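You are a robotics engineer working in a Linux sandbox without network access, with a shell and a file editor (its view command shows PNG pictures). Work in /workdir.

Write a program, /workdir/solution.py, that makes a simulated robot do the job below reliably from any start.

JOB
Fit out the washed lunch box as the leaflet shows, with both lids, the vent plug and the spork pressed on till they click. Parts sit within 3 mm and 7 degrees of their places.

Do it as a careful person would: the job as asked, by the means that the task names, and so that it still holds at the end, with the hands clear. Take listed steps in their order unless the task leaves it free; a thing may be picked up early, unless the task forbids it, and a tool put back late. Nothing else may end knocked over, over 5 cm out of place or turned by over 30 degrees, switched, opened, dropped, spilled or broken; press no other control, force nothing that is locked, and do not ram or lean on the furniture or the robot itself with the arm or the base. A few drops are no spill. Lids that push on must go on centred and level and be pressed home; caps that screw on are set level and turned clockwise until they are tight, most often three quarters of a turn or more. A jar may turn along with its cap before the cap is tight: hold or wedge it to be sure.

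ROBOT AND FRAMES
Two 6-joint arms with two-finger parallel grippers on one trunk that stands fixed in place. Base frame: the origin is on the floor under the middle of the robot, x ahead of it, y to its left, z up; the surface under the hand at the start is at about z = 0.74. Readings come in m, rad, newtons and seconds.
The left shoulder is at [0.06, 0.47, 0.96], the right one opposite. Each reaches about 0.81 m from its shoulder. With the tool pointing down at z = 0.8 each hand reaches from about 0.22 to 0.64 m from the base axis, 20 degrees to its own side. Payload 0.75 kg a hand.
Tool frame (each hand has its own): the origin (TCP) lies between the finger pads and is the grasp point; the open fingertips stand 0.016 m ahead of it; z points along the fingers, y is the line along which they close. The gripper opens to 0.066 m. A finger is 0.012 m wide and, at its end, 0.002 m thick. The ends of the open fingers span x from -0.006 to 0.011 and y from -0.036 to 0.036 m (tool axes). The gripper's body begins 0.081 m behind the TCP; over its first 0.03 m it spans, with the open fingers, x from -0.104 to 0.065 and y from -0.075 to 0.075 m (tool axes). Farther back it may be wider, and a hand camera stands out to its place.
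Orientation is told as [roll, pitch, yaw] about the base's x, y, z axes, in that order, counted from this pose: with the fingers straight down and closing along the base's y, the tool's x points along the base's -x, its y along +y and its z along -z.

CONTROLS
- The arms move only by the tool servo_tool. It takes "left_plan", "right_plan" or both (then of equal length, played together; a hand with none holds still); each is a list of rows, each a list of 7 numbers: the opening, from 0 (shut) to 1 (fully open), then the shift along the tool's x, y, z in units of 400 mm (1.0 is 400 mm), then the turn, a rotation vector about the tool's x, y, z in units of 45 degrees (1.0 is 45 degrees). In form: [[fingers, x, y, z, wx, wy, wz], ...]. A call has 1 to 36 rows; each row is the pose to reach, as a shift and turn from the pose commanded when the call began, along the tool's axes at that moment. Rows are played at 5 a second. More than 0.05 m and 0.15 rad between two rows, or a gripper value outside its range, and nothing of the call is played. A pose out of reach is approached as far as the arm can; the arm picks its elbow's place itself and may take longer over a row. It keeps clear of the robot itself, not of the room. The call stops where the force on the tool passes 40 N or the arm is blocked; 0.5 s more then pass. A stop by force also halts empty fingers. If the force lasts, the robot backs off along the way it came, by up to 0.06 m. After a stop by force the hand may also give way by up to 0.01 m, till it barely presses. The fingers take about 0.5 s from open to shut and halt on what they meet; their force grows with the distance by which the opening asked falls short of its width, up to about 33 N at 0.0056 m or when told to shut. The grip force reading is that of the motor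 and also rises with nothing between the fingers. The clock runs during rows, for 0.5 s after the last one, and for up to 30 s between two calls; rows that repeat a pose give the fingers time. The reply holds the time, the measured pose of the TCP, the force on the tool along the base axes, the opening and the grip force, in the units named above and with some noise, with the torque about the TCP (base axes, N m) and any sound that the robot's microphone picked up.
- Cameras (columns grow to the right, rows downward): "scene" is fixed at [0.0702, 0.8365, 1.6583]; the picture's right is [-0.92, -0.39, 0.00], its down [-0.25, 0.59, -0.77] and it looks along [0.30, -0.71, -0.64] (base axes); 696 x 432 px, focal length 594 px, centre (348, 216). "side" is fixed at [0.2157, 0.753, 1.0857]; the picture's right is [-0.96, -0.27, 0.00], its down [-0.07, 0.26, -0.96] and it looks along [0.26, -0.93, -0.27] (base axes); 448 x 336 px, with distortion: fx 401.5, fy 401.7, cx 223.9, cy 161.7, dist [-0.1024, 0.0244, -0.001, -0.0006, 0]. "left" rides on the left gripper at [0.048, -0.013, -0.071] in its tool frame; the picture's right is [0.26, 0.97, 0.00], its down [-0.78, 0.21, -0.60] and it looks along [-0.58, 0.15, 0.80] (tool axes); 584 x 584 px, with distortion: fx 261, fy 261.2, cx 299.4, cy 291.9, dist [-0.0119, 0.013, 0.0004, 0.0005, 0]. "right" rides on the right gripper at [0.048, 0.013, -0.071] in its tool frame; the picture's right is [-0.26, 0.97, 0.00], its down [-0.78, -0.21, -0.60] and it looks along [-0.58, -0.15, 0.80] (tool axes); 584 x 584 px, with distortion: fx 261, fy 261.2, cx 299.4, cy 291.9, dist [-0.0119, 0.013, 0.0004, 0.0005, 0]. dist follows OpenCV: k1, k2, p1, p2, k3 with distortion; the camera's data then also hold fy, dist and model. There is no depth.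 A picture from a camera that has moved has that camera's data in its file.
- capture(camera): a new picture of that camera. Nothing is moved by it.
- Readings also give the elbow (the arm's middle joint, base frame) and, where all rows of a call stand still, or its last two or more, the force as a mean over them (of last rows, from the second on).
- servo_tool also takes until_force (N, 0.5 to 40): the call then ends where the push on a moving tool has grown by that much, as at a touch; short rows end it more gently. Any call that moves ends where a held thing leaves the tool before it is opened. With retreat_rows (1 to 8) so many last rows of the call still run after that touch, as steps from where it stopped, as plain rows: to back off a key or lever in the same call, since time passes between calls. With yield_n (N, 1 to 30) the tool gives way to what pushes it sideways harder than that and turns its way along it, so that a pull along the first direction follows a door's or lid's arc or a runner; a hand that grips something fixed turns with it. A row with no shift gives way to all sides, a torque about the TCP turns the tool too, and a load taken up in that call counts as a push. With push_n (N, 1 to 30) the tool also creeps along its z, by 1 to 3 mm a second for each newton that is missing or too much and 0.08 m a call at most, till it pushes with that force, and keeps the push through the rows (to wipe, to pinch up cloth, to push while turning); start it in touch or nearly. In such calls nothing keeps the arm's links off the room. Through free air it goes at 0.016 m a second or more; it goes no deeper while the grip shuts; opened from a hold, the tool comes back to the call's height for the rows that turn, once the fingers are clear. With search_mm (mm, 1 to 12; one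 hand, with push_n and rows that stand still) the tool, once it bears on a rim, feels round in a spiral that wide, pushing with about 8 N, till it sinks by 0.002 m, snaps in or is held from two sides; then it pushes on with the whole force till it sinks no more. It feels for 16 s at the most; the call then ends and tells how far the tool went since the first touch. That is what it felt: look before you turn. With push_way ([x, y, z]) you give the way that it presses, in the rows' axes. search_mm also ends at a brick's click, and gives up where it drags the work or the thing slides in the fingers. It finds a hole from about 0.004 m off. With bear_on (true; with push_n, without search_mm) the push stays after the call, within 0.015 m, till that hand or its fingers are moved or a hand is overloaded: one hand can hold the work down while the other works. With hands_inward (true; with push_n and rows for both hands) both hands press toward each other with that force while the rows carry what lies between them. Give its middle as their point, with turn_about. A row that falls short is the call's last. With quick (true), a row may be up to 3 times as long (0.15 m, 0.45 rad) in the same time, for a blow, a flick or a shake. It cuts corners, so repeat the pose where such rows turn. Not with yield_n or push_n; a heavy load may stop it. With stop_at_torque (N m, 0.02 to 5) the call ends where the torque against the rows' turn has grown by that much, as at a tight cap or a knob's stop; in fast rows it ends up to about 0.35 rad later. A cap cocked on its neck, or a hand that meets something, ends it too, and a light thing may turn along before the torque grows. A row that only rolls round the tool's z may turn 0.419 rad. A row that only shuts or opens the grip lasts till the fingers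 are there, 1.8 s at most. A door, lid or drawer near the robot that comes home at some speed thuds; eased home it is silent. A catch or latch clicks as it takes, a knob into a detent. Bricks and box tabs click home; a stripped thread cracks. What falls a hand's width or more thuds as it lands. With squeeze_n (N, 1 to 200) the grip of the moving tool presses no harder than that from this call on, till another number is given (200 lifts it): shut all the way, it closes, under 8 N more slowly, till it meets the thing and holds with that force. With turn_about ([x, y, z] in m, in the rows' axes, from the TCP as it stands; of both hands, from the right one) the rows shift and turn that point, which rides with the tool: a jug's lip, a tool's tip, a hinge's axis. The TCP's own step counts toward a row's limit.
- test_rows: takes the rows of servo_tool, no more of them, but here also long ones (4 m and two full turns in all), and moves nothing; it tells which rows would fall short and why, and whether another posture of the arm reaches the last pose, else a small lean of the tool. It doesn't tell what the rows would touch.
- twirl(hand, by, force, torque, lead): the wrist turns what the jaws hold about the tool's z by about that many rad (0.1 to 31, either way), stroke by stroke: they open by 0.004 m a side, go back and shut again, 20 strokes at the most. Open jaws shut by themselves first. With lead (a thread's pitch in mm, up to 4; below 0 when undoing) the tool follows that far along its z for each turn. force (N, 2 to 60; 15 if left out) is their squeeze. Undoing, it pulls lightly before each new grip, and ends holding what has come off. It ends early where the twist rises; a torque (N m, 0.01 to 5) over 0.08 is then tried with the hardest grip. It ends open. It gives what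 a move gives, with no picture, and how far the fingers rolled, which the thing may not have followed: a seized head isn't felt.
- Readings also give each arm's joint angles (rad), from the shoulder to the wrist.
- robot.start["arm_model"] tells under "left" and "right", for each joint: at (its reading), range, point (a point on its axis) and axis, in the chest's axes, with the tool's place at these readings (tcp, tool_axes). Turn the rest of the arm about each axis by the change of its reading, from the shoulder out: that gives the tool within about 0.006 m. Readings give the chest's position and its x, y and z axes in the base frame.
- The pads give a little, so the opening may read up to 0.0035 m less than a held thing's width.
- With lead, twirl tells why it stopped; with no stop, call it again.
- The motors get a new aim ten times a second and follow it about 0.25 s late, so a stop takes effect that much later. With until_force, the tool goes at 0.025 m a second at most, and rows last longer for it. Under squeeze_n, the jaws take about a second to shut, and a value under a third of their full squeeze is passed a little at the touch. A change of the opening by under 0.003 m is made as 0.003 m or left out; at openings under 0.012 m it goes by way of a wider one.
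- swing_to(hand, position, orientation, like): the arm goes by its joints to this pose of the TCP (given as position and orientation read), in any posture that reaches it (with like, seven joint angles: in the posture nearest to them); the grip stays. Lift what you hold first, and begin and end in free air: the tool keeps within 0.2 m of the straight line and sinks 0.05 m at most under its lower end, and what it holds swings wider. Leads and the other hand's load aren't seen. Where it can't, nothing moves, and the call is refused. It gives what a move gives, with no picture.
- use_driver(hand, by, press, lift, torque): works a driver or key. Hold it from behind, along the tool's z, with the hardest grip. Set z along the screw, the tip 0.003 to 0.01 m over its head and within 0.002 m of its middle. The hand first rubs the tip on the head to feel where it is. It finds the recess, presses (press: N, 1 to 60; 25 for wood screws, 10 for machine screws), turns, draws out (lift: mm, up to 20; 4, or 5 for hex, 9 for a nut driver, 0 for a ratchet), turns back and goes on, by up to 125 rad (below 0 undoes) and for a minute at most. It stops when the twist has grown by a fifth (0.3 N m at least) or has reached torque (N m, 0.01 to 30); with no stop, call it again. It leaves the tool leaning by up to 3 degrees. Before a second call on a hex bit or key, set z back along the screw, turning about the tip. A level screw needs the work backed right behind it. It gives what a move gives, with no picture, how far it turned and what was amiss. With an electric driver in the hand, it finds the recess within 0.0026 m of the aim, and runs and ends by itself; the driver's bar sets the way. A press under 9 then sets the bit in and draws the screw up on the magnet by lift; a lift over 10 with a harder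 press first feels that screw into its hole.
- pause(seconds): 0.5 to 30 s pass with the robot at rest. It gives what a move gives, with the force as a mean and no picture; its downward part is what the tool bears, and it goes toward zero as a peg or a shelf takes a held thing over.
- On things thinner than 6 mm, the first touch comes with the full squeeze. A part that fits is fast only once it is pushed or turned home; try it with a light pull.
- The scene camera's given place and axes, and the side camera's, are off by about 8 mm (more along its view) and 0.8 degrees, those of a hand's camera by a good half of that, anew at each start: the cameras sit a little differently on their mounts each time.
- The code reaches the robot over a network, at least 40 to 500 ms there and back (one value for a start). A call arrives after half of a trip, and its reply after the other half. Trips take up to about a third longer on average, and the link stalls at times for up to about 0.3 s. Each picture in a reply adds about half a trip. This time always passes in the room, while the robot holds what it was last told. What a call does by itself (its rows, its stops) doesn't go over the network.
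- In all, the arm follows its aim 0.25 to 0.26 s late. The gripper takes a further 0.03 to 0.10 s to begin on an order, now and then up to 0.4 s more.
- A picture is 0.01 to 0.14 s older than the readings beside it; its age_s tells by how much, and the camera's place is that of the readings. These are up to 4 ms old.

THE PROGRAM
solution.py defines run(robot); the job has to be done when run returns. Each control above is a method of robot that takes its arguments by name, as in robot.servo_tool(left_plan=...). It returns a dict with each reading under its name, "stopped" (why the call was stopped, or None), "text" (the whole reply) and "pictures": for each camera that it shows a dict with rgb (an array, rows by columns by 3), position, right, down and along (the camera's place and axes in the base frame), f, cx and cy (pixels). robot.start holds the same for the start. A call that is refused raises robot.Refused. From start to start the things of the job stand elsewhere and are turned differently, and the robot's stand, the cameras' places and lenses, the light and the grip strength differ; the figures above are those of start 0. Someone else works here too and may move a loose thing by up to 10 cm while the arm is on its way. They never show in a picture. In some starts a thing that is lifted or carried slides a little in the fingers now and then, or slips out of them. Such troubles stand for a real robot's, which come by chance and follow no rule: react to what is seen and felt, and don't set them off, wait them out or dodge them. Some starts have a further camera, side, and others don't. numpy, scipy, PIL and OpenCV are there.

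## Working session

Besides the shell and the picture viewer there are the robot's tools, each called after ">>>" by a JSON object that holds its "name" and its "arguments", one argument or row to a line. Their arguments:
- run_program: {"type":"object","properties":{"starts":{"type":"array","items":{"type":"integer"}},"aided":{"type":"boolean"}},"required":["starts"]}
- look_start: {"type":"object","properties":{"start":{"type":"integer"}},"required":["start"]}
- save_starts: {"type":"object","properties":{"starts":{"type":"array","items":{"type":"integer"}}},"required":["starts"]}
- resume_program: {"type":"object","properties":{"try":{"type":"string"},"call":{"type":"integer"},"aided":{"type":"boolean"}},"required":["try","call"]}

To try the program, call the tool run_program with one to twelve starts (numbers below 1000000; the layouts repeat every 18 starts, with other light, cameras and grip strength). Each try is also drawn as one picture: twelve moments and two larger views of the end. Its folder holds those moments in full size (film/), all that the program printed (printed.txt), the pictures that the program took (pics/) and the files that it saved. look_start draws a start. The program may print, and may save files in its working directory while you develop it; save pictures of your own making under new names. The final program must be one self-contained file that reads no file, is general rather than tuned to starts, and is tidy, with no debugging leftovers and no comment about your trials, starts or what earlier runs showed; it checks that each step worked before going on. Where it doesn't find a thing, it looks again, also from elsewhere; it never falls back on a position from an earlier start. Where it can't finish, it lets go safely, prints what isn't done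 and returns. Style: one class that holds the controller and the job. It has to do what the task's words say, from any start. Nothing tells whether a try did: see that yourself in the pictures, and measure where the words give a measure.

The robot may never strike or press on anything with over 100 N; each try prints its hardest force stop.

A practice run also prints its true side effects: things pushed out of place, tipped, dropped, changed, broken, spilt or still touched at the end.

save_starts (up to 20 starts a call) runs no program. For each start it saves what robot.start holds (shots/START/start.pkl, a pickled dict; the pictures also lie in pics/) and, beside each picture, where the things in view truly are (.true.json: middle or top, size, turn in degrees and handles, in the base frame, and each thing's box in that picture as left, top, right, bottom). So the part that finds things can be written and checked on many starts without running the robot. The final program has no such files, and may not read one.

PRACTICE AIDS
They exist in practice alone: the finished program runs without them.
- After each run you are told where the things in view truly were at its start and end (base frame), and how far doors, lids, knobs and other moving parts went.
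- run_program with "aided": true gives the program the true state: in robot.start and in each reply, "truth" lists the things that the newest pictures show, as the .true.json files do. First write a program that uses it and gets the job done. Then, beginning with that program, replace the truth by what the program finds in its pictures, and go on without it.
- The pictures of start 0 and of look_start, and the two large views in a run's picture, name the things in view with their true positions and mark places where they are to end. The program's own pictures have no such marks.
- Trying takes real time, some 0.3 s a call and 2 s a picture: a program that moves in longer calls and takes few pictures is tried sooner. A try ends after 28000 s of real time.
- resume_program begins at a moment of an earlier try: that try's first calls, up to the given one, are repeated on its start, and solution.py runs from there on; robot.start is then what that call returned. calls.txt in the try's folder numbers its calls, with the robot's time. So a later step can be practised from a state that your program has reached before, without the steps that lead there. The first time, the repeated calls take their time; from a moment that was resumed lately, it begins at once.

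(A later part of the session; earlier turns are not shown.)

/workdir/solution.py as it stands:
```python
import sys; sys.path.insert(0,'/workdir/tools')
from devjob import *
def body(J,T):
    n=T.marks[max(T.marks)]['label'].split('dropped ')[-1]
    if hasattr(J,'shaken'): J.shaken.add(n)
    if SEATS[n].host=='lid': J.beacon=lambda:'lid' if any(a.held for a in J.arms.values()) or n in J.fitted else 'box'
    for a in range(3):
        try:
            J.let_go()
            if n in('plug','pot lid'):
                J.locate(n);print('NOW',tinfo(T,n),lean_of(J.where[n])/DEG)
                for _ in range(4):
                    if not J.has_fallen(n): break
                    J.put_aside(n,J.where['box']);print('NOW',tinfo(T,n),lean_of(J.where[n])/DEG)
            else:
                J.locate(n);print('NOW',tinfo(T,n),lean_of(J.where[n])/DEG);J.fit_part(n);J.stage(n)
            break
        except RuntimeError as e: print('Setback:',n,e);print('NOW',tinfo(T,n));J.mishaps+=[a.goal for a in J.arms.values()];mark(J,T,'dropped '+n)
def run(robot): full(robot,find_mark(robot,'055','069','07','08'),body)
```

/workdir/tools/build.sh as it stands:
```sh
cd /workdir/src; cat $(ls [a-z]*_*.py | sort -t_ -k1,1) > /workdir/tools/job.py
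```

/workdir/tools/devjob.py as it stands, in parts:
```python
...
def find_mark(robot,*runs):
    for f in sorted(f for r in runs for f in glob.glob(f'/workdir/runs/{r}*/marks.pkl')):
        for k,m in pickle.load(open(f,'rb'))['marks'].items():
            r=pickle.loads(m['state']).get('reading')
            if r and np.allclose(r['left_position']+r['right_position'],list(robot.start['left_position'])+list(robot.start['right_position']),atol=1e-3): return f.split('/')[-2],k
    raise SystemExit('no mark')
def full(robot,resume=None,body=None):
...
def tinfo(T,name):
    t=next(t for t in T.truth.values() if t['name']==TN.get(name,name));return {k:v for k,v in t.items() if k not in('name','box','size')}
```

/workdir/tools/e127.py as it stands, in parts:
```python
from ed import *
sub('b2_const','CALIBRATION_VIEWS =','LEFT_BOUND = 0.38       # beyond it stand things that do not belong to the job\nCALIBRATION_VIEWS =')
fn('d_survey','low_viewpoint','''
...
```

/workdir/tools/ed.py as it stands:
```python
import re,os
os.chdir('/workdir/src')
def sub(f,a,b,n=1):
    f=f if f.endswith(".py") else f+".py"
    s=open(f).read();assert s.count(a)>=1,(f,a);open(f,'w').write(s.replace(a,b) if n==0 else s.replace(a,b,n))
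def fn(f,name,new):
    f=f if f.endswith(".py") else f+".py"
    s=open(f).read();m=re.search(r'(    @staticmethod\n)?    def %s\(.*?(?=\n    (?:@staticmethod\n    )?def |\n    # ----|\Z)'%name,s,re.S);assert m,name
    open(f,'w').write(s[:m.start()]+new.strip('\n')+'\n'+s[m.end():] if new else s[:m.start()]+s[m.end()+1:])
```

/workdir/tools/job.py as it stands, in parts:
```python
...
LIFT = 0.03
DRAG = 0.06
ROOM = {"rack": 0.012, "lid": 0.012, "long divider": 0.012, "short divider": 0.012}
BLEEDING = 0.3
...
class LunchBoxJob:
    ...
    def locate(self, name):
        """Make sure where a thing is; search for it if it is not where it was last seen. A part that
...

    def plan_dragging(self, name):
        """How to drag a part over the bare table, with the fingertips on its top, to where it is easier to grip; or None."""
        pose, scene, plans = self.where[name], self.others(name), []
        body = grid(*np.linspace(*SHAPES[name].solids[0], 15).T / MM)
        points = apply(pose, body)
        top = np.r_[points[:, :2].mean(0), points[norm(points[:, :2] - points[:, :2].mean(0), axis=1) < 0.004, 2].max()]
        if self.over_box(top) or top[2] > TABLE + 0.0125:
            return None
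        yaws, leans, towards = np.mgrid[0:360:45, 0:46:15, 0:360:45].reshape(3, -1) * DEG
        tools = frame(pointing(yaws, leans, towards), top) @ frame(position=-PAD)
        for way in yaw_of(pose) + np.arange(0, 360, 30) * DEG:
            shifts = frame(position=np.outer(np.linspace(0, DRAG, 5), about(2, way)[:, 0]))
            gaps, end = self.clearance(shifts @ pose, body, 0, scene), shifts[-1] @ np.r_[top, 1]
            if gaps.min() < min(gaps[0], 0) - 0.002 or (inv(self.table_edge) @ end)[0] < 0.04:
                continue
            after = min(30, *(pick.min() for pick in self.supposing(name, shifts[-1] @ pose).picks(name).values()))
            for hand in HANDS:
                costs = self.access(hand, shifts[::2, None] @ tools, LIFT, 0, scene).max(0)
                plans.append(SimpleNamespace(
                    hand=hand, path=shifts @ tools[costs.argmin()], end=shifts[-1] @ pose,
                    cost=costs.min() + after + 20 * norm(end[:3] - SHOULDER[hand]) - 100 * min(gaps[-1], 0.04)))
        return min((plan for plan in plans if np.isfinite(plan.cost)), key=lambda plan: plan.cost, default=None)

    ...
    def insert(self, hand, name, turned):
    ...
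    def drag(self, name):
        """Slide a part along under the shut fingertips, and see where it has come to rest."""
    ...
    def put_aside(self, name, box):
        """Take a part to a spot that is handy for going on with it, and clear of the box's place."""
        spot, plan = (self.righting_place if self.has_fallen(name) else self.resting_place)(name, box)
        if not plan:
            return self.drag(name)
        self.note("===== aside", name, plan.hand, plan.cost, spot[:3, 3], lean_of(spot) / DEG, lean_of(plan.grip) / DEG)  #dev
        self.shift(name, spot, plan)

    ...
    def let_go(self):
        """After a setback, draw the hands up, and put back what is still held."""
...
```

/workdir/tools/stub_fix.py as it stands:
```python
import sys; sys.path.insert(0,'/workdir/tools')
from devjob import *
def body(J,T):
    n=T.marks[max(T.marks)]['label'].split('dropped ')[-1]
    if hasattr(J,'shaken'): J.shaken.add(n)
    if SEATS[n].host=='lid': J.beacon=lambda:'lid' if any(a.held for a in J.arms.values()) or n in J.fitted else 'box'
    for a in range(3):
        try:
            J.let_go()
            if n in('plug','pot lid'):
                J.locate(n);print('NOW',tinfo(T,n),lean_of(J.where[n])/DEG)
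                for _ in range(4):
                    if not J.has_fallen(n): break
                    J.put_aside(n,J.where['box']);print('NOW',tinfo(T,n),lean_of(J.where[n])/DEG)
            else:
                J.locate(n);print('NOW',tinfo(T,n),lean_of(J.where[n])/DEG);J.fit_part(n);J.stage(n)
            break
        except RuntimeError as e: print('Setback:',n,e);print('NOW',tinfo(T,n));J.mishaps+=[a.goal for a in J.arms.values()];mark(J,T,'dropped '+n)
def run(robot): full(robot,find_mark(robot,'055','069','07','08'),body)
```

```bash
cd /workdir; cp tools/stub_fix.py solution.py
```

```text
(no output)
```

>>> {"name": "resume_program", "arguments": {
  "try": "055_start6",
  "call": 166,
  "aided": true
}}

```text
start 6: the program ran to its end; ended at 1052 s after 492 calls; force stops 0; side effects: none; picture: runs/072_start6/film.png
truly, at the start (base frame, m): lunch box middle [0.543, -0.138, 0.77], turned -93.0 degrees; dressing pot middle [0.378, -0.136, 0.76], turned -16.0 degrees; long divider middle [0.471, 0.063, 0.774], turned -77.0 degrees; short divider middle [0.431, 0.054, 0.774], turned -77.0 degrees; ice pack middle [0.499, 0.191, 0.751], turned -76.0 degrees; dressing pot lid middle [0.34, 0.125, 0.746], turned 79.0 degrees; lunch box lid middle [0.503, -0.37, 0.757], turned -64.0 degrees; vent plug middle [0.278, -0.292, 0.75], turned -103.0 degrees; spork middle [0.364, -0.382, 0.757], turned -94.0 degrees; peg rack middle [0.452, 0.058, 0.755], turned -77.0 degrees; spork rest middle [0.364, -0.377, 0.746], turned -94.0 degrees
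truly, at the end (base frame, m): lunch box middle [0.33, -0.017, 0.77], turned 90.0 degrees; dressing pot middle [0.36, 0.033, 0.764], turned 69.0 degrees; long divider middle [0.471, 0.063, 0.774], turned -77.0 degrees; short divider middle [0.431, 0.054, 0.774], turned -77.0 degrees; ice pack middle [0.499, 0.191, 0.751], turned -76.0 degrees; dressing pot lid middle [0.34, 0.125, 0.746], turned 79.0 degrees; lunch box lid middle [0.503, -0.37, 0.757], turned -64.0 degrees; vent plug middle [0.278, -0.292, 0.75], turned -103.0 degrees; spork middle [0.364, -0.382, 0.757], turned -94.0 degrees; peg rack middle [0.452, 0.058, 0.755], turned -77.0 degrees; juice jug middle [0.37, 0.456, 0.774], turned -90.0 degrees; dust cover middle [0.545, 0.475, 0.778], turned -90.0 degrees; juicer motor base middle [0.48, 0.675, 0.779], turned -90.0 degrees; spork rest middle [0.364, -0.377, 0.746], turned -94.0 degrees
Setback: pot the pot does not stay upright
```

```bash
cd /workdir; grep -a "study\|=====\|NOW\|Setb\|TRUE" runs/072_start6/full.txt | cut -c1-200
```

```text
[178] study pot [ 367.  -253.   758.7] [(127, 89, 90, 1, [0.93, 0.64, 0.36]), (49, 82, 90, 1, [0.47, 0.52, 0.33]), (13, 171, 180, 1, [0.11, 0.33, 0.19]), (11, 170, 180, 1, [0.19, 0.29, 0.12])]
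NOW {'centre': [0.358, -0.25, 0.759], 'yaw': -17.0, 'tilt': 90, 'foot_top_z': [0.734, 0.785]} 90.0
[186] study pot [ 366.9 -253.   758.9] [(126, 88, 90, 0, [0.94, 0.69, 0.15]), (55, 83, 90, 3, [0.4, 0.68, 0.29]), (17, 10, 0, 1, [0.14, 0.14, 0.46]), (13, 151, 151, 8, [0.02, 0.4, 0.12])]
[186] ===== aside pot right 0.07 [ 380. -200.  759.] 90.0 90.0
[227] study pot [ 398.3 -195.3  755.4] [(162, 92, 90, 5, [0.92, 0.92, 0.33]), (19, 160, 160, 11, [0.15, 0.15, 0.44]), (15, 161, 161, 2, [0.26, 0.23, 0.28]), (13, 163, 163, 8, [0.18, 0.31, 0.25])]
[227] ===== aside pot right 7.39 [ 580. -160.  740.] 0.0 130.0
[273] study pot [ 574.9 -175.4  769.4] [(61, 174, 180, 2, [0.41, 0.77, 0.12]), (28, 147, 147, 6, [0.44, 0.4, 0.15]), (19, 23, 23, 11, [0.06, 0.33, 0.23]), (7, 57, 57, 6, [0.04, 0.2, 0.2])]
[281] study pot [ 690.5 -194.1  777.1] [(40, 17, 17, 7, [0.33, 0.27, 0.67]), (13, 74, 74, 17, [0.29, 0.04, 0.26]), (6, 58, 58, 13, [0.08, 0.03, 0.21]), (4, 146, 146, 14, [0.04, 0.18, 0.11])]
[302] study pot [506.3 188.3 756.4] [(26, 99, 90, 5, [0.44, 0.39, 0.14]), (13, 67, 67, 12, [0.24, 0.05, 0.24]), (11, 21, 21, 7, [0.26, 0.08, 0.16]), (5, 13, 0, 5, [0.15, 0.09, 0.13])]
[345] study pot [ 568.2 -175.3  770.8] [(105, 176, 180, 3, [0.87, 0.71, 0.29]), (27, 20, 20, 2, [0.07, 0.05, 0.5]), (13, 150, 150, 5, [0.41, 0.1, 0.13]), (12, 145, 145, 3, [0.3, 0.25, 0.13])]
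[345] ===== aside pot right 7.39 [ 440. -220.  759.] 90.0 50.0
[387] study pot [ 418.4 -214.4  755.7] [(213, 90, 90, 2, [0.91, 0.92, 0.7]), (155, 91, 90, 4, [0.91, 0.91, 0.26]), (64, 20, 20, 6, [0.16, 0.08, 0.9]), (18, 35, 35, 1, [0.15, 0.3, 0.13])]
Setback: pot the pot does not stay upright
NOW {'centre': [0.414, -0.214, 0.759], 'yaw': -89.0, 'tilt': 90, 'foot_top_z': [0.734, 0.784]}
[399] study pot [ 432.3 -222.4  689.6] [(7, 120, 120, 76, [0.37, 0.05, 0.0]), (7, 86, 90, 62, [0.38, 0.15, 0.06]), (6, 39, 39, 72, [0.06, 0.15, 0.23]), (4, 77, 90, 67, [0.31, 0.11, 0.04])]
[434] study pot [506.4 188.2 756.5] [(25, 17, 17, 3, [0.31, 0.07, 0.3]), (16, 160, 160, 9, [0.45, 0.02, 0.05]), (6, 96, 90, 1, [0.06, 0.2, 0.17]), (4, 164, 164, 12, [0.2, 0.13, 0.1])]
[485] study pot [ 420.8 -215.3  757.7] [(208, 91, 90, 2, [0.94, 0.92, 0.78]), (204, 89, 90, 2, [0.93, 0.92, 0.77]), (114, 89, 90, 1, [0.93, 0.49, 0.54]), (20, 145, 145, 1, [0.18, 0.32, 0.31])]
NOW {'centre': [0.414, -0.214, 0.759], 'yaw': -89.0, 'tilt': 90, 'foot_top_z': [0.734, 0.784]} 90.0
[493] study pot [ 432.2 -221.9  689.5] [(9, 85, 90, 67, [0.4, 0.12, 0.0]), (9, 91, 90, 67, [0.4, 0.14, 0.01]), (8, 69, 69, 71, [0.33, 0.07, 0.07]), (8, 52, 52, 74, [0.29, 0.14, 0.0])]
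[522] study pot [506.4 188.1 756.6] [(33, 90, 90, 6, [0.38, 0.03, 0.54]), (23, 14, 14, 10, [0.28, 0.21, 0.33]), (13, 69, 69, 11, [0.24, 0.08, 0.24]), (4, 28, 28, 13, [0.16, 0.09, 0.06])]
[567] study pot [ 420.8 -215.2  757.6] [(216, 91, 90, 2, [0.95, 0.95, 0.81]), (215, 89, 90, 2, [0.95, 0.95, 0.8]), (213, 89, 90, 2, [0.95, 0.95, 0.79]), (32, 93, 90, 8, [0.36, 0.39, 0.24])]
[567] ===== aside pot right 7.7 [ 580. -160.  740.] 0.0 125.0
[611] ===== pot right 1.38 -15.0
TRUE pot [ 50. -30.   4.] -21 tilt 0 [0.744, 0.784]
```

>>> {"name": "resume_program", "arguments": {
  "try": "055_start14",
  "call": 154,
  "aided": true
}}

```text
start 14: the program ran to its end; ended at 353 s after 61 calls; force stops 0; side effects: none; picture: runs/073_start14/film.png
truly, at the start (base frame, m): lunch box middle [0.462, -0.1, 0.77], turned -16.0 degrees; dressing pot middle [0.478, 0.089, 0.76], turned 50.0 degrees; long divider middle [0.605, 0.164, 0.774], turned -79.0 degrees; short divider middle [0.565, 0.156, 0.774], turned -79.0 degrees; ice pack middle [0.401, 0.184, 0.751], turned -96.0 degrees; dressing pot lid middle [0.439, 0.275, 0.746], turned -173.0 degrees; lunch box lid middle [0.544, -0.324, 0.757], turned 38.0 degrees; vent plug middle [0.343, -0.406, 0.75], turned -113.0 degrees; spork middle [0.378, -0.29, 0.757], turned -107.0 degrees; spork rest middle [0.379, -0.285, 0.746], turned -107.0 degrees; peg rack middle [0.587, 0.16, 0.755], turned -79.0 degrees
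truly, at the end (base frame, m): lunch box middle [0.328, 0.033, 0.77], turned 91.0 degrees; dressing pot middle [0.356, 0.083, 0.764], turned 31.0 degrees; long divider middle [0.605, 0.164, 0.774], turned -79.0 degrees; short divider middle [0.565, 0.156, 0.774], turned -79.0 degrees; ice pack middle [0.401, 0.184, 0.751], turned -96.0 degrees; dressing pot lid middle [0.439, 0.275, 0.746], turned -173.0 degrees; lunch box lid middle [0.544, -0.324, 0.757], turned 38.0 degrees; vent plug middle [0.343, -0.406, 0.75], turned -113.0 degrees; spork middle [0.378, -0.29, 0.757], turned -107.0 degrees; juice jug middle [0.37, 0.556, 0.774], turned -90.0 degrees; peg rack middle [0.587, 0.16, 0.755], turned -79.0 degrees; dust cover middle [0.545, 0.575, 0.778], turned -90.0 degrees; spork rest middle [0.379, -0.285, 0.746], turned -107.0 degrees; juicer motor base middle [0.48, 0.775, 0.779], turned -90.0 degrees
```

>>> {"name": "resume_program", "arguments": {
  "try": "055_start4",
  "call": 226,
  "aided": true
}}

```text
start 4: the program ran to its end; ended at 348 s after 12 calls; force stops 0; side effects: none; picture: runs/074_start4/film.png
truly, at the start (base frame, m): lunch box middle [0.463, -0.058, 0.77], turned -36.0 degrees; dressing pot middle [0.452, 0.288, 0.76], turned -3.0 degrees; long divider middle [0.556, 0.185, 0.774], turned -83.0 degrees; short divider middle [0.516, 0.18, 0.774], turned -83.0 degrees; ice pack middle [0.316, 0.262, 0.751], turned 156.0 degrees; dressing pot lid middle [0.359, 0.153, 0.746], turned 75.0 degrees; lunch box lid middle [0.644, -0.345, 0.757], turned 79.0 degrees; vent plug middle [0.293, -0.068, 0.75], turned -57.0 degrees; spork middle [0.43, -0.305, 0.757], turned -65.0 degrees; spork rest middle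 [0.428, -0.3, 0.746], turned -65.0 degrees; peg rack middle [0.537, 0.183, 0.755], turned -83.0 degrees
truly, at the end (base frame, m): lunch box middle [0.356, 0.041, 0.77], turned 0.0 degrees; dressing pot middle [0.399, 0.224, 0.76], turned -24.0 degrees; long divider middle [0.556, 0.185, 0.774], turned -83.0 degrees; short divider middle [0.516, 0.18, 0.774], turned -83.0 degrees; ice pack middle [0.316, 0.262, 0.751], turned 156.0 degrees; dressing pot lid middle [0.341, 0.18, 0.746], turned 83.0 degrees; lunch box lid middle [0.644, -0.345, 0.757], turned 79.0 degrees; vent plug middle [0.293, -0.068, 0.75], turned -57.0 degrees; spork middle [0.43, -0.305, 0.757], turned -65.0 degrees; peg rack middle [0.537, 0.183, 0.755], turned -83.0 degrees; spork rest middle [0.428, -0.3, 0.746], turned -65.0 degrees; juice jug middle [0.37, 0.556, 0.774], turned -90.0 degrees; leaflet middle [0.781, 0.025, 0.873], turned -97.0 degrees
```

```bash
cd /workdir; grep -a "study\|=====\|NOW\|Setb\|TRUE" runs/073_*/full.txt runs/074_*/full.txt | cut -c1-220
```

```text
runs/073_start14/full.txt:NOW {'centre': [0.5, 0.0, 0.76], 'yaw': 49.0, 'tilt': 0, 'foot_top_z': [0.74, 0.78]} 0.100843095908076
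runs/073_start14/full.txt:[165] ===== pot right 2.67 -20.0
runs/073_start14/full.txt:TRUE pot [ 49.5 -28.9   4. ] -60 tilt 0 [0.744, 0.784]
runs/074_start4/full.txt:[236] study pot lid [333.6 178.9 747.4] [(157, 1, 0, 1, [0.82, 0.78, 0.91]), (157, 1, 0, 1, [0.82, 0.78, 0.91]), (154, 1, 0, 1, [0.82, 0.78, 0.88]), (154, 1, 0, 1, [0.82, 0.78, 0.89])]
runs/074_start4/full.txt:NOW {'centre': [0.341, 0.18, 0.746], 'yaw': 83.0, 'tilt': 0, 'foot_top_z': [0.74, 0.752]} 0.038343799447774045
```

```bash
cd /workdir; grep -a -H "MARK dropped.*divider\|FELL.*divider" runs/0[45]*/full.txt | cut -c1-190 | tail -30; cat tools/stub_div.py; grep -a -l "===== drag" runs/*/full.txt
```

```text
import sys; sys.path.insert(0,'/workdir/tools')
from devjob import *
def body(J,T):
    for n in DIVIDERS:
        if n not in J.handled: continue
        for a in range(3):
            try:
                J.let_go();J.fit_part(n);J.stage(n);break
            except RuntimeError as e: print('Setback:',n,e);print('NOW',tinfo(T,n));mark(J,T,'setback')
def run(robot): full(robot,find_mark(robot,'039','036'),body)
runs/042_start4/full.txt
runs/052_start6/full.txt
```

```bash
cd /workdir; for r in runs/036* runs/039*; do echo $r; grep -a "MARK\|FELL\|tilt" $r/full.txt | cut -c1-170 | tail -6; done; grep -a -A14 "===== drag" runs/042_start4/full.txt | cut -c1-160 | head -40; grep -a -A12 "===== drag" runs/052_start6/full.txt | cut -c1-160 | head -30
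```

```text
runs/036_start11
FELL long divider {'centre': [0.447, 0.036, 0.744], 'yaw': -50.0, 'tilt': 90, 'foot_top_z': [0.74, 0.749]} [  92.6 -117.8    0. ]
FELL short divider {'centre': [0.547, 0.127, 0.774], 'yaw': -93.0, 'tilt': 0, 'foot_top_z': [0.75, 0.798]} [ -4.4 -23.7  10. ]
MARK dropped long divider 160
FELL long divider {'centre': [0.447, 0.036, 0.744], 'yaw': -50.0, 'tilt': 90, 'foot_top_z': [0.74, 0.749]} [  92.6 -117.8    0. ]
FELL short divider {'centre': [0.547, 0.126, 0.774], 'yaw': -94.0, 'tilt': 0, 'foot_top_z': [0.75, 0.798]} [ -3.5 -23.7  10. ]
MARK dropped short divider 184
runs/036_start13
FELL long divider {'centre': [0.451, 0.134, 0.774], 'yaw': -71.0, 'tilt': 0, 'foot_top_z': [0.75, 0.798]} [ 3.5 20.6 10. ]
FELL short divider {'centre': [0.544, 0.049, 0.748], 'yaw': 168.0, 'tilt': 90, 'foot_top_z': [0.74, 0.755]} [114.8  79.7   0. ]
MARK dropped short divider 202
FELL long divider {'centre': [0.424, 0.129, 0.765], 'yaw': -71.0, 'tilt': 61, 'foot_top_z': [0.75, 0.781]} [-0.8 -6.5 10. ]
FELL short divider {'centre': [0.544, 0.049, 0.748], 'yaw': 168.0, 'tilt': 90, 'foot_top_z': [0.74, 0.755]} [114.8  79.7   0. ]
MARK dropped long divider 225
runs/036_start15
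FELL long divider {'centre': [0.448, 0.132, 0.744], 'yaw': -65.0, 'tilt': 90, 'foot_top_z': [0.74, 0.749]} [-11.  -90.7   0. ]
FELL short divider {'centre': [0.507, 0.151, 0.774], 'yaw': -66.0, 'tilt': 0, 'foot_top_z': [0.75, 0.798]} [ -3.8 -29.1  10. ]
MARK dropped long divider 135
FELL long divider {'centre': [0.449, 0.13, 0.744], 'yaw': -65.0, 'tilt': 90, 'foot_top_z': [0.74, 0.749]} [ -8.8 -90.6   0. ]
FELL short divider {'centre': [0.504, 0.024, 0.741], 'yaw': 74.0, 'tilt': 90, 'foot_top_z': [0.74, 0.743]} [110.5 -84.6   0. ]
MARK dropped short divider 156
runs/036_start4
FELL long divider {'centre': [0.556, 0.185, 0.774], 'yaw': -82.0, 'tilt': 0, 'foot_top_z': [0.75, 0.798]} [ 0.5 23.4 10. ]
FELL short divider {'centre': [0.484, 0.154, 0.748], 'yaw': 96.0, 'tilt': 106, 'foot_top_z': [0.74, 0.756]} [ 21.8 -52.    0. ]
MARK dropped short divider 107
FELL long divider {'centre': [0.549, 0.151, 0.768], 'yaw': -107.0, 'tilt': 52, 'foot_top_z': [0.75, 0.787]} [33.3 12.1 10. ]
FELL short divider {'centre': [0.483, 0.154, 0.748], 'yaw': 96.0, 'tilt': 105, 'foot_top_z': [0.74, 0.756]} [ 21.7 -53.    0. ]
MARK dropped long divider 129
runs/036_start6
FELL long divider {'centre': [0.49, 0.068, 0.754], 'yaw': 31.0, 'tilt': 90, 'foot_top_z': [0.75, 0.759]} [-6.4 31.9 10. ]
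FELL short divider {'centre': [0.431, 0.054, 0.774], 'yaw': -77.0, 'tilt': 0, 'foot_top_z': [0.75, 0.798]} [ -5.6 -28.7  10. ]
MARK dropped long divider 140
FELL long divider {'centre': [0.49, 0.068, 0.754], 'yaw': 31.0, 'tilt': 90, 'foot_top_z': [0.75, 0.759]} [-6.4 31.9 10. ]
FELL short divider {'centre': [0.313, 0.015, 0.745], 'yaw': -68.0, 'tilt': 90, 'foot_top_z': [0.744, 0.747]} [   6.7 -152.4    4. ]
MARK dropped short divider 161
runs/036_start9
FELL long divider {'centre': [0.525, 0.037, 0.744], 'yaw': -64.0, 'tilt': 90, 'foot_top_z': [0.74, 0.749]} [-128.2   -7.5    0. ]
FELL short divider {'centre': [0.522, 0.17, 0.774], 'yaw': -100.0, 'tilt': 0, 'foot_top_z': [0.75, 0.798]} [ 2.2 19.  10. ]
MARK dropped long divider 213
FELL long divider {'centre': [0.525, 0.037, 0.744], 'yaw': -64.0, 'tilt': 90, 'foot_top_z': [0.74, 0.749]} [-128.2   -7.5    0. ]
FELL short divider {'centre': [0.527, 0.151, 0.774], 'yaw': -87.0, 'tilt': 0, 'foot_top_z': [0.75, 0.798]} [-15.6  10.7  10. ]
MARK dropped short divider 236
runs/039_start4
NOW {'centre': [0.549, 0.151, 0.768], 'yaw': -107.0, 'tilt': 52, 'foot_top_z': [0.75, 0.787]}
MARK setback 164
NOW {'centre': [0.397, 0.052, 0.952], 'yaw': 135.0, 'tilt': 36, 'foot_top_z': [0.932, 0.973]}
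MARK setback 201
TRUE short divider [48.1  0.   4. ] -1 tilt 0 [0.744, 0.792]
MARK short divider 305
[151] ===== drag long divider left 43.11 [539.2 151.2 783.6] [522.   93.7 783.6] 165.0
[154]     down [ 2.7 -0.4 -9.3 -0.6 -0.8  0.3] [0.9, 0.1, 2.2]
[155]     down [ 1.2  0.9 -5.4 -0.2 -0.3  0.3] [0.1, -0.7, 1.2]
[156]     down [ 1.   0.3 -3.3 -0.3 -0.4  0. ] [-0.7, -0.6, 1.3]
[157]     down [ 0.6  0.6 -1.8 -0.2 -0.1 -0.1] [-0.5, -0.2, 2.8]
[157]   lowered 4 [ 0.6  0.6 -1.8 -0.2 -0.1 -0.1]
[158]     down [ -1.2   1.4 -13.5   0.1   0.4   0.1] [-1.3, -0.1, 6.7]
[159]     down [ -2.4   2.1 -13.3   0.4   0.7   0.2] [-1.0, 0.4, 9.9]
[159]   on top [ -2.4   2.1 -13.3   0.4   0.7   0.2] [-1.0, 0.4, 9.9]
[160]   dragged [ 1.2  1.2  0.2 -0.1  0.1  0.1] [-4.5, 2.9, 1.0]
[161]   dragged [ 1.1  0.7 -0.  -0.2  0.1  0.1] [-3.6, 3.1, 1.1]
[162]   dragged [ 1.   1.  -0.2 -0.1 -0.   0.1] [-4.4, 3.6, 0.1]
[163]   dragged [ 1.7  0.9  0.2 -0.2 -0.1  0.2] [-3.9, 3.5, 0.5]
[174] study long divider [549.9 149.5 753.1] [(447, 52, 52, 0, [0.93, 0.88, 0.88]), (447, 52, 52, 0, [0.93, 0.89, 0.88]), (445, 52, 52, 0, [0.92, 0.89, 0.88]), 
[174] ===== drag long divider left 43.42 [543.5 145.5 783.1] [527.   87.8 783.1] 165.0
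[177]     down [ -1.    0.1 -10.8   0.    0.4  -0. ] [-0.5, -0.3, 1.5]
[178]     down [ 0.1 -0.7 -5.6  0.   0.4 -0.2] [0.0, 0.5, 1.5]
[179]     down [ 0.9  0.1 -1.5  0.   0.1  0.2] [-3.3, 1.6, 3.2]
[179]   lowered 3 [ 0.9  0.1 -1.5  0.   0.1  0.2]
[180]     down [ -1.2   1.6 -13.2   0.4   0.6   0.1] [-2.6, 1.7, 5.2]
[181]     down [ -1.9   2.5 -12.1   0.5   0.7   0.2] [-4.2, 1.8, 7.0]
[182]     down [-0.6  2.2 -9.8  0.2  0.5  0.3] [-3.1, 2.2, 7.1]
[182]   on top [-0.6  2.2 -9.8  0.2  0.5  0.3] [-3.1, 2.2, 7.1]
[183]   dragged [-0.7 -0.9 -0.5 -0.2  0.2  0.1] [-4.1, 3.6, 2.1]
[184]   dragged [ 0.7  2.2  0.2 -0.1 -0.   0.2] [-4.7, 2.3, -0.2]
[185]   dragged [ 0.7  1.9 -0.5 -0.2 -0.   0.2] [-4.0, 3.7, 1.6]
[186]   dragged [ 1.1  1.7  0.  -0.3  0.1  0.3] [-4.1, 3.7, -0.4]
[197] study long divider [537.2 107.1 769.5] [(360, 52, 52, 7, [0.93, 0.88, 0.75]), (357, 52, 52, 7, [0.92, 0.88, 0.74]), (344, 52, 52, 11, [0.94, 0.89, 0.75]),
[197] ===== drag long divider left 42.03 [549.2 117.1 784.6] [491.  131.8 784.6] 165.0
[200]     down [ 0.2 -0.7 -9.8 -0.   0.   0.2] [1.1, -0.2, 1.2]
[201]     down [ 0.3 -0.8 -5.9 -0.1  0.   0.2] [0.8, -0.3, 2.0]
[202]     down [-0.6  0.5 -2.9  0.3  0.2  0.1] [1.2, -0.2, 0.5]
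[203]     down [-1.   0.6 -1.7  0.4  0.3  0.2] [0.9, -0.5, 4.5]
[203]   lowered 4 [-1.   0.6 -1.7  0.4  0.3  0.2]
[204]     down [ -1.4   0.9 -13.5   0.5   0.5  -0.1] [-1.2, -0.1, 6.7]
[205]     down [ -1.1   1.  -13.1   0.6   0.4  -0.1] [-3.8, 2.4, 8.8]
[205]   on top [ -1.1   1.  -13.1   0.6   0.4  -0.1] [-3.8, 2.4, 8.8]
[206]   dragged [-0.4  1.2 -1.6  0.   0.3 -0.1] [5.1, -3.9, -1.1]
[207]   dragged [ 0.8  0.9 -1.3 -0.   0.2  0.3] [4.9, -3.0, -1.9]
[208]   dragged [ 1.9  1.7 -0.5  0.1  0.2 -0. ] [4.5, -3.7, -1.3]
[243] ===== drag short divider left 30.06 [320.8  12.7 760.1] [376.5  35.1 760.1] 165.0
[246]     down [ 0.6 -0.  -9.2  0.3  0.1  0.1] [-0.2, -1.0, 1.5]
[247]     down [ 0.3 -0.4 -5.8  0.3  0.1  0.1] [-0.2, 0.2, 1.8]
[248]     down [ 0.7 -1.1 -1.6  0.1 -0.  -0.1] [-0.4, 0.7, 0.6]
[248]   lowered 3 [ 0.7 -1.1 -1.6  0.1 -0.  -0.1]
[249]     down [  0.6  -0.8 -10.5   0.1   0.    0. ] [-0.6, 1.3, 0.9]
[250]     down [-0.4  1.9 -9.3  0.8  0.2  0.1] [0.3, 0.5, 3.8]
[251]     down [-0.5  2.  -9.2  0.8  0.2  0.1] [-1.5, 2.5, 7.1]
[251]   on top [-0.5  2.  -9.2  0.8  0.2  0.1] [-1.5, 2.5, 7.1]
[252]   dragged [ 0.9  5.  -4.1  0.3  0.1  0.7] [-1.9, 2.3, 3.9]
[253]   dragged [ 5.6  8.  -3.8  0.8  0.3  0.9] [-1.6, -2.6, 7.5]
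[254]   dragged [ 1.9  4.3 -4.2  0.6  0.2  0.6] [-3.2, 2.3, 3.8]
[255]   dragged [ 3.5  3.9 -4.3  0.3  0.3  0.6] [-3.8, 2.6, 3.6]
--
[311] ===== drag short divider left 41.38 [365.6  29.6 763.3] [305.8  34.8 763.3] 180.0
[315]     down [ 1.2  0.  -7.8 -0.7 -0.4  0.1] [-1.5, 0.9, 1.0]
[316]     down [ 0.2 -0.6 -2.8 -0.5 -0.1  0.1] [0.0, 1.3, 1.6]
[317]     down [ 0.  -0.8 -1.1 -0.4 -0.   0. ] [0.4, 1.0, 3.5]
[317]   lowered 3 [ 0.  -0.8 -1.1 -0.4 -0.   0. ]
[318]     down [-0.4 -0.7 -9.3 -0.5 -0.1  0. ] [0.4, 1.2, 1.9]
[319]     down [-0.4 -0.4 -6.7 -0.3  0.  -0. ] [0.2, -0.8, 6.9]
[320]     down [-0.7 -0.  -6.7 -0.2  0.1 -0. ] [-0.3, 2.4, 9.3]
[321]     down [-1.4  0.7 -6.7  0.1  0.3 -0. ] [-1.3, 1.9, 13.0]
[321]   on top [-1.4  0.7 -6.7  0.1  0.3 -0. ] [-1.3, 1.9, 13.0]
[322]   dragged [-4.3  1.7 -3.7  0.5  0.3 -0.3] [3.4, -5.1, 1.3]
[323]   dragged [-3.5  1.6 -3.4  0.4  0.3 -0.2] [3.1, -4.7, -0.5]
[324]   dragged [-3.1  2.  -3.4  0.4  0.3 -0.5] [3.8, -4.4, -0.3]
--
[465] ===== drag short divider left 14.19 [319.2  13.3 764.5] [370.8  43.8 764.5] 180.0
[469]     down [  0.5   0.2 -10.3  -0.2  -0.2  -0. ] [0.1, -1.0, 1.5]
```

```bash
cd /workdir; cat > tools/stub_drag.py <<'E'
import sys; sys.path.insert(0,'/workdir/tools')
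from devjob import *
def body(J,T):
    n=T.marks[max(T.marks)]['label'].split('dropped ')[-1]
    J.shaken.add(n);J.let_go();J.locate(n);print('NOW',tinfo(T,n))
    for _ in range(2):
        J.drag(n);print('NOW',tinfo(T,n))
def run(robot): full(robot,find_mark(robot,'036'),body)
E
cp tools/stub_drag.py solution.py
```

```text
(no output)
```

>>> {"name": "resume_program", "arguments": {
  "try": "036_start15",
  "call": 156,
  "aided": true
}}

```text
start 15: the program ran to its end; ended at 278 s after 10 calls; force stops 0; side effects: none; picture: runs/075_start15/film.png
truly, at the start (base frame, m): lunch box middle [0.409, -0.071, 0.77], turned 153.0 degrees; dressing pot middle [0.335, 0.324, 0.76], turned 24.0 degrees; long divider middle [0.545, 0.168, 0.774], turned -65.0 degrees; short divider middle [0.507, 0.151, 0.774], turned -65.0 degrees; ice pack middle [0.297, 0.123, 0.751], turned 9.0 degrees; dressing pot lid middle [0.39, 0.14, 0.746], turned -150.0 degrees; lunch box lid middle [0.475, -0.352, 0.757], turned 96.0 degrees; vent plug middle [0.611, -0.097, 0.75], turned -93.0 degrees; spork middle [0.299, -0.267, 0.757], turned -92.0 degrees; spork rest middle [0.299, -0.262, 0.746], turned -92.0 degrees; peg rack middle [0.527, 0.16, 0.755], turned -65.0 degrees
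truly, at the end (base frame, m): lunch box middle [0.365, 0.004, 0.77], turned -165.0 degrees; dressing pot middle [0.335, 0.324, 0.76], turned 24.0 degrees; long divider middle [0.449, 0.13, 0.744], turned -65.0 degrees; short divider middle [0.504, 0.024, 0.741], turned 74.0 degrees; ice pack middle [0.297, 0.123, 0.751], turned 9.0 degrees; dressing pot lid middle [0.39, 0.14, 0.746], turned -150.0 degrees; lunch box lid middle [0.475, -0.352, 0.757], turned 96.0 degrees; vent plug middle [0.611, -0.097, 0.75], turned -93.0 degrees; spork middle [0.299, -0.267, 0.757], turned -92.0 degrees; peg rack middle [0.527, 0.16, 0.755], turned -66.0 degrees; leaflet middle [0.788, -0.015, 0.873], turned -101.0 degrees; spork rest middle [0.299, -0.262, 0.746], turned -92.0 degrees
Traceback (most recent call last):
```

```bash
cd /workdir; grep -a "study\|=====\|NOW\|Setb\|TRUE\|dragged\|on top\|Error" runs/075_*/full.txt | cut -c1-160
```

```text
[166] study short divider [505.9  31.1 746.8] [(238, 91, 90, 1, [0.9, 0.97, 0.97]), (238, 91, 90, 1, [0.9, 0.97, 0.97]), (237, 91, 90, 1, [0.9, 0.97, 0.97]), (9
NOW {'centre': [0.504, 0.024, 0.741], 'yaw': 74.0, 'tilt': 90, 'foot_top_z': [0.74, 0.743]}
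    J.drag(n);print('NOW',tinfo(T,n))
    raise RuntimeError(f"there is no way to move the {name}")
RuntimeError: there is no way to move the short divider
```

```bash
cd /workdir/tools; cat > e129.py <<'E'
from ed import *
fn('f_hand','drag','')
fn('e_plan','plan_dragging','')
sub('b2_const','DRAG = 0.06\n','')
sub('g_job','            return self.drag(name)\n','            raise RuntimeError(f"there is no way to move the {name}")\n')
E
python e129.py; sh build.sh; grep -n -i "drag" job.py; python -m pyflakes job.py 2>&1 | head; cp stub.py ../solution.py; cat stub.py; cat lf.sh; rm -rf ../src_ctx14; cp -r ../src ../src_ctx14
```

```text
python3.13: No module named pyflakes
import sys; sys.path.insert(0,'/workdir/tools')
from devjob import *
def run(robot): full(robot)
for r in "$@"; do echo "#### $r"; grep -E "MARK|measure|Setback|SLID|BLOCKED|TRUE|=====|sunk|closed|STOPPED|heard|tow |Given|Trace|Error" /workdir/runs/$r/full.txt | cut -c1-${W:-150}; done
```

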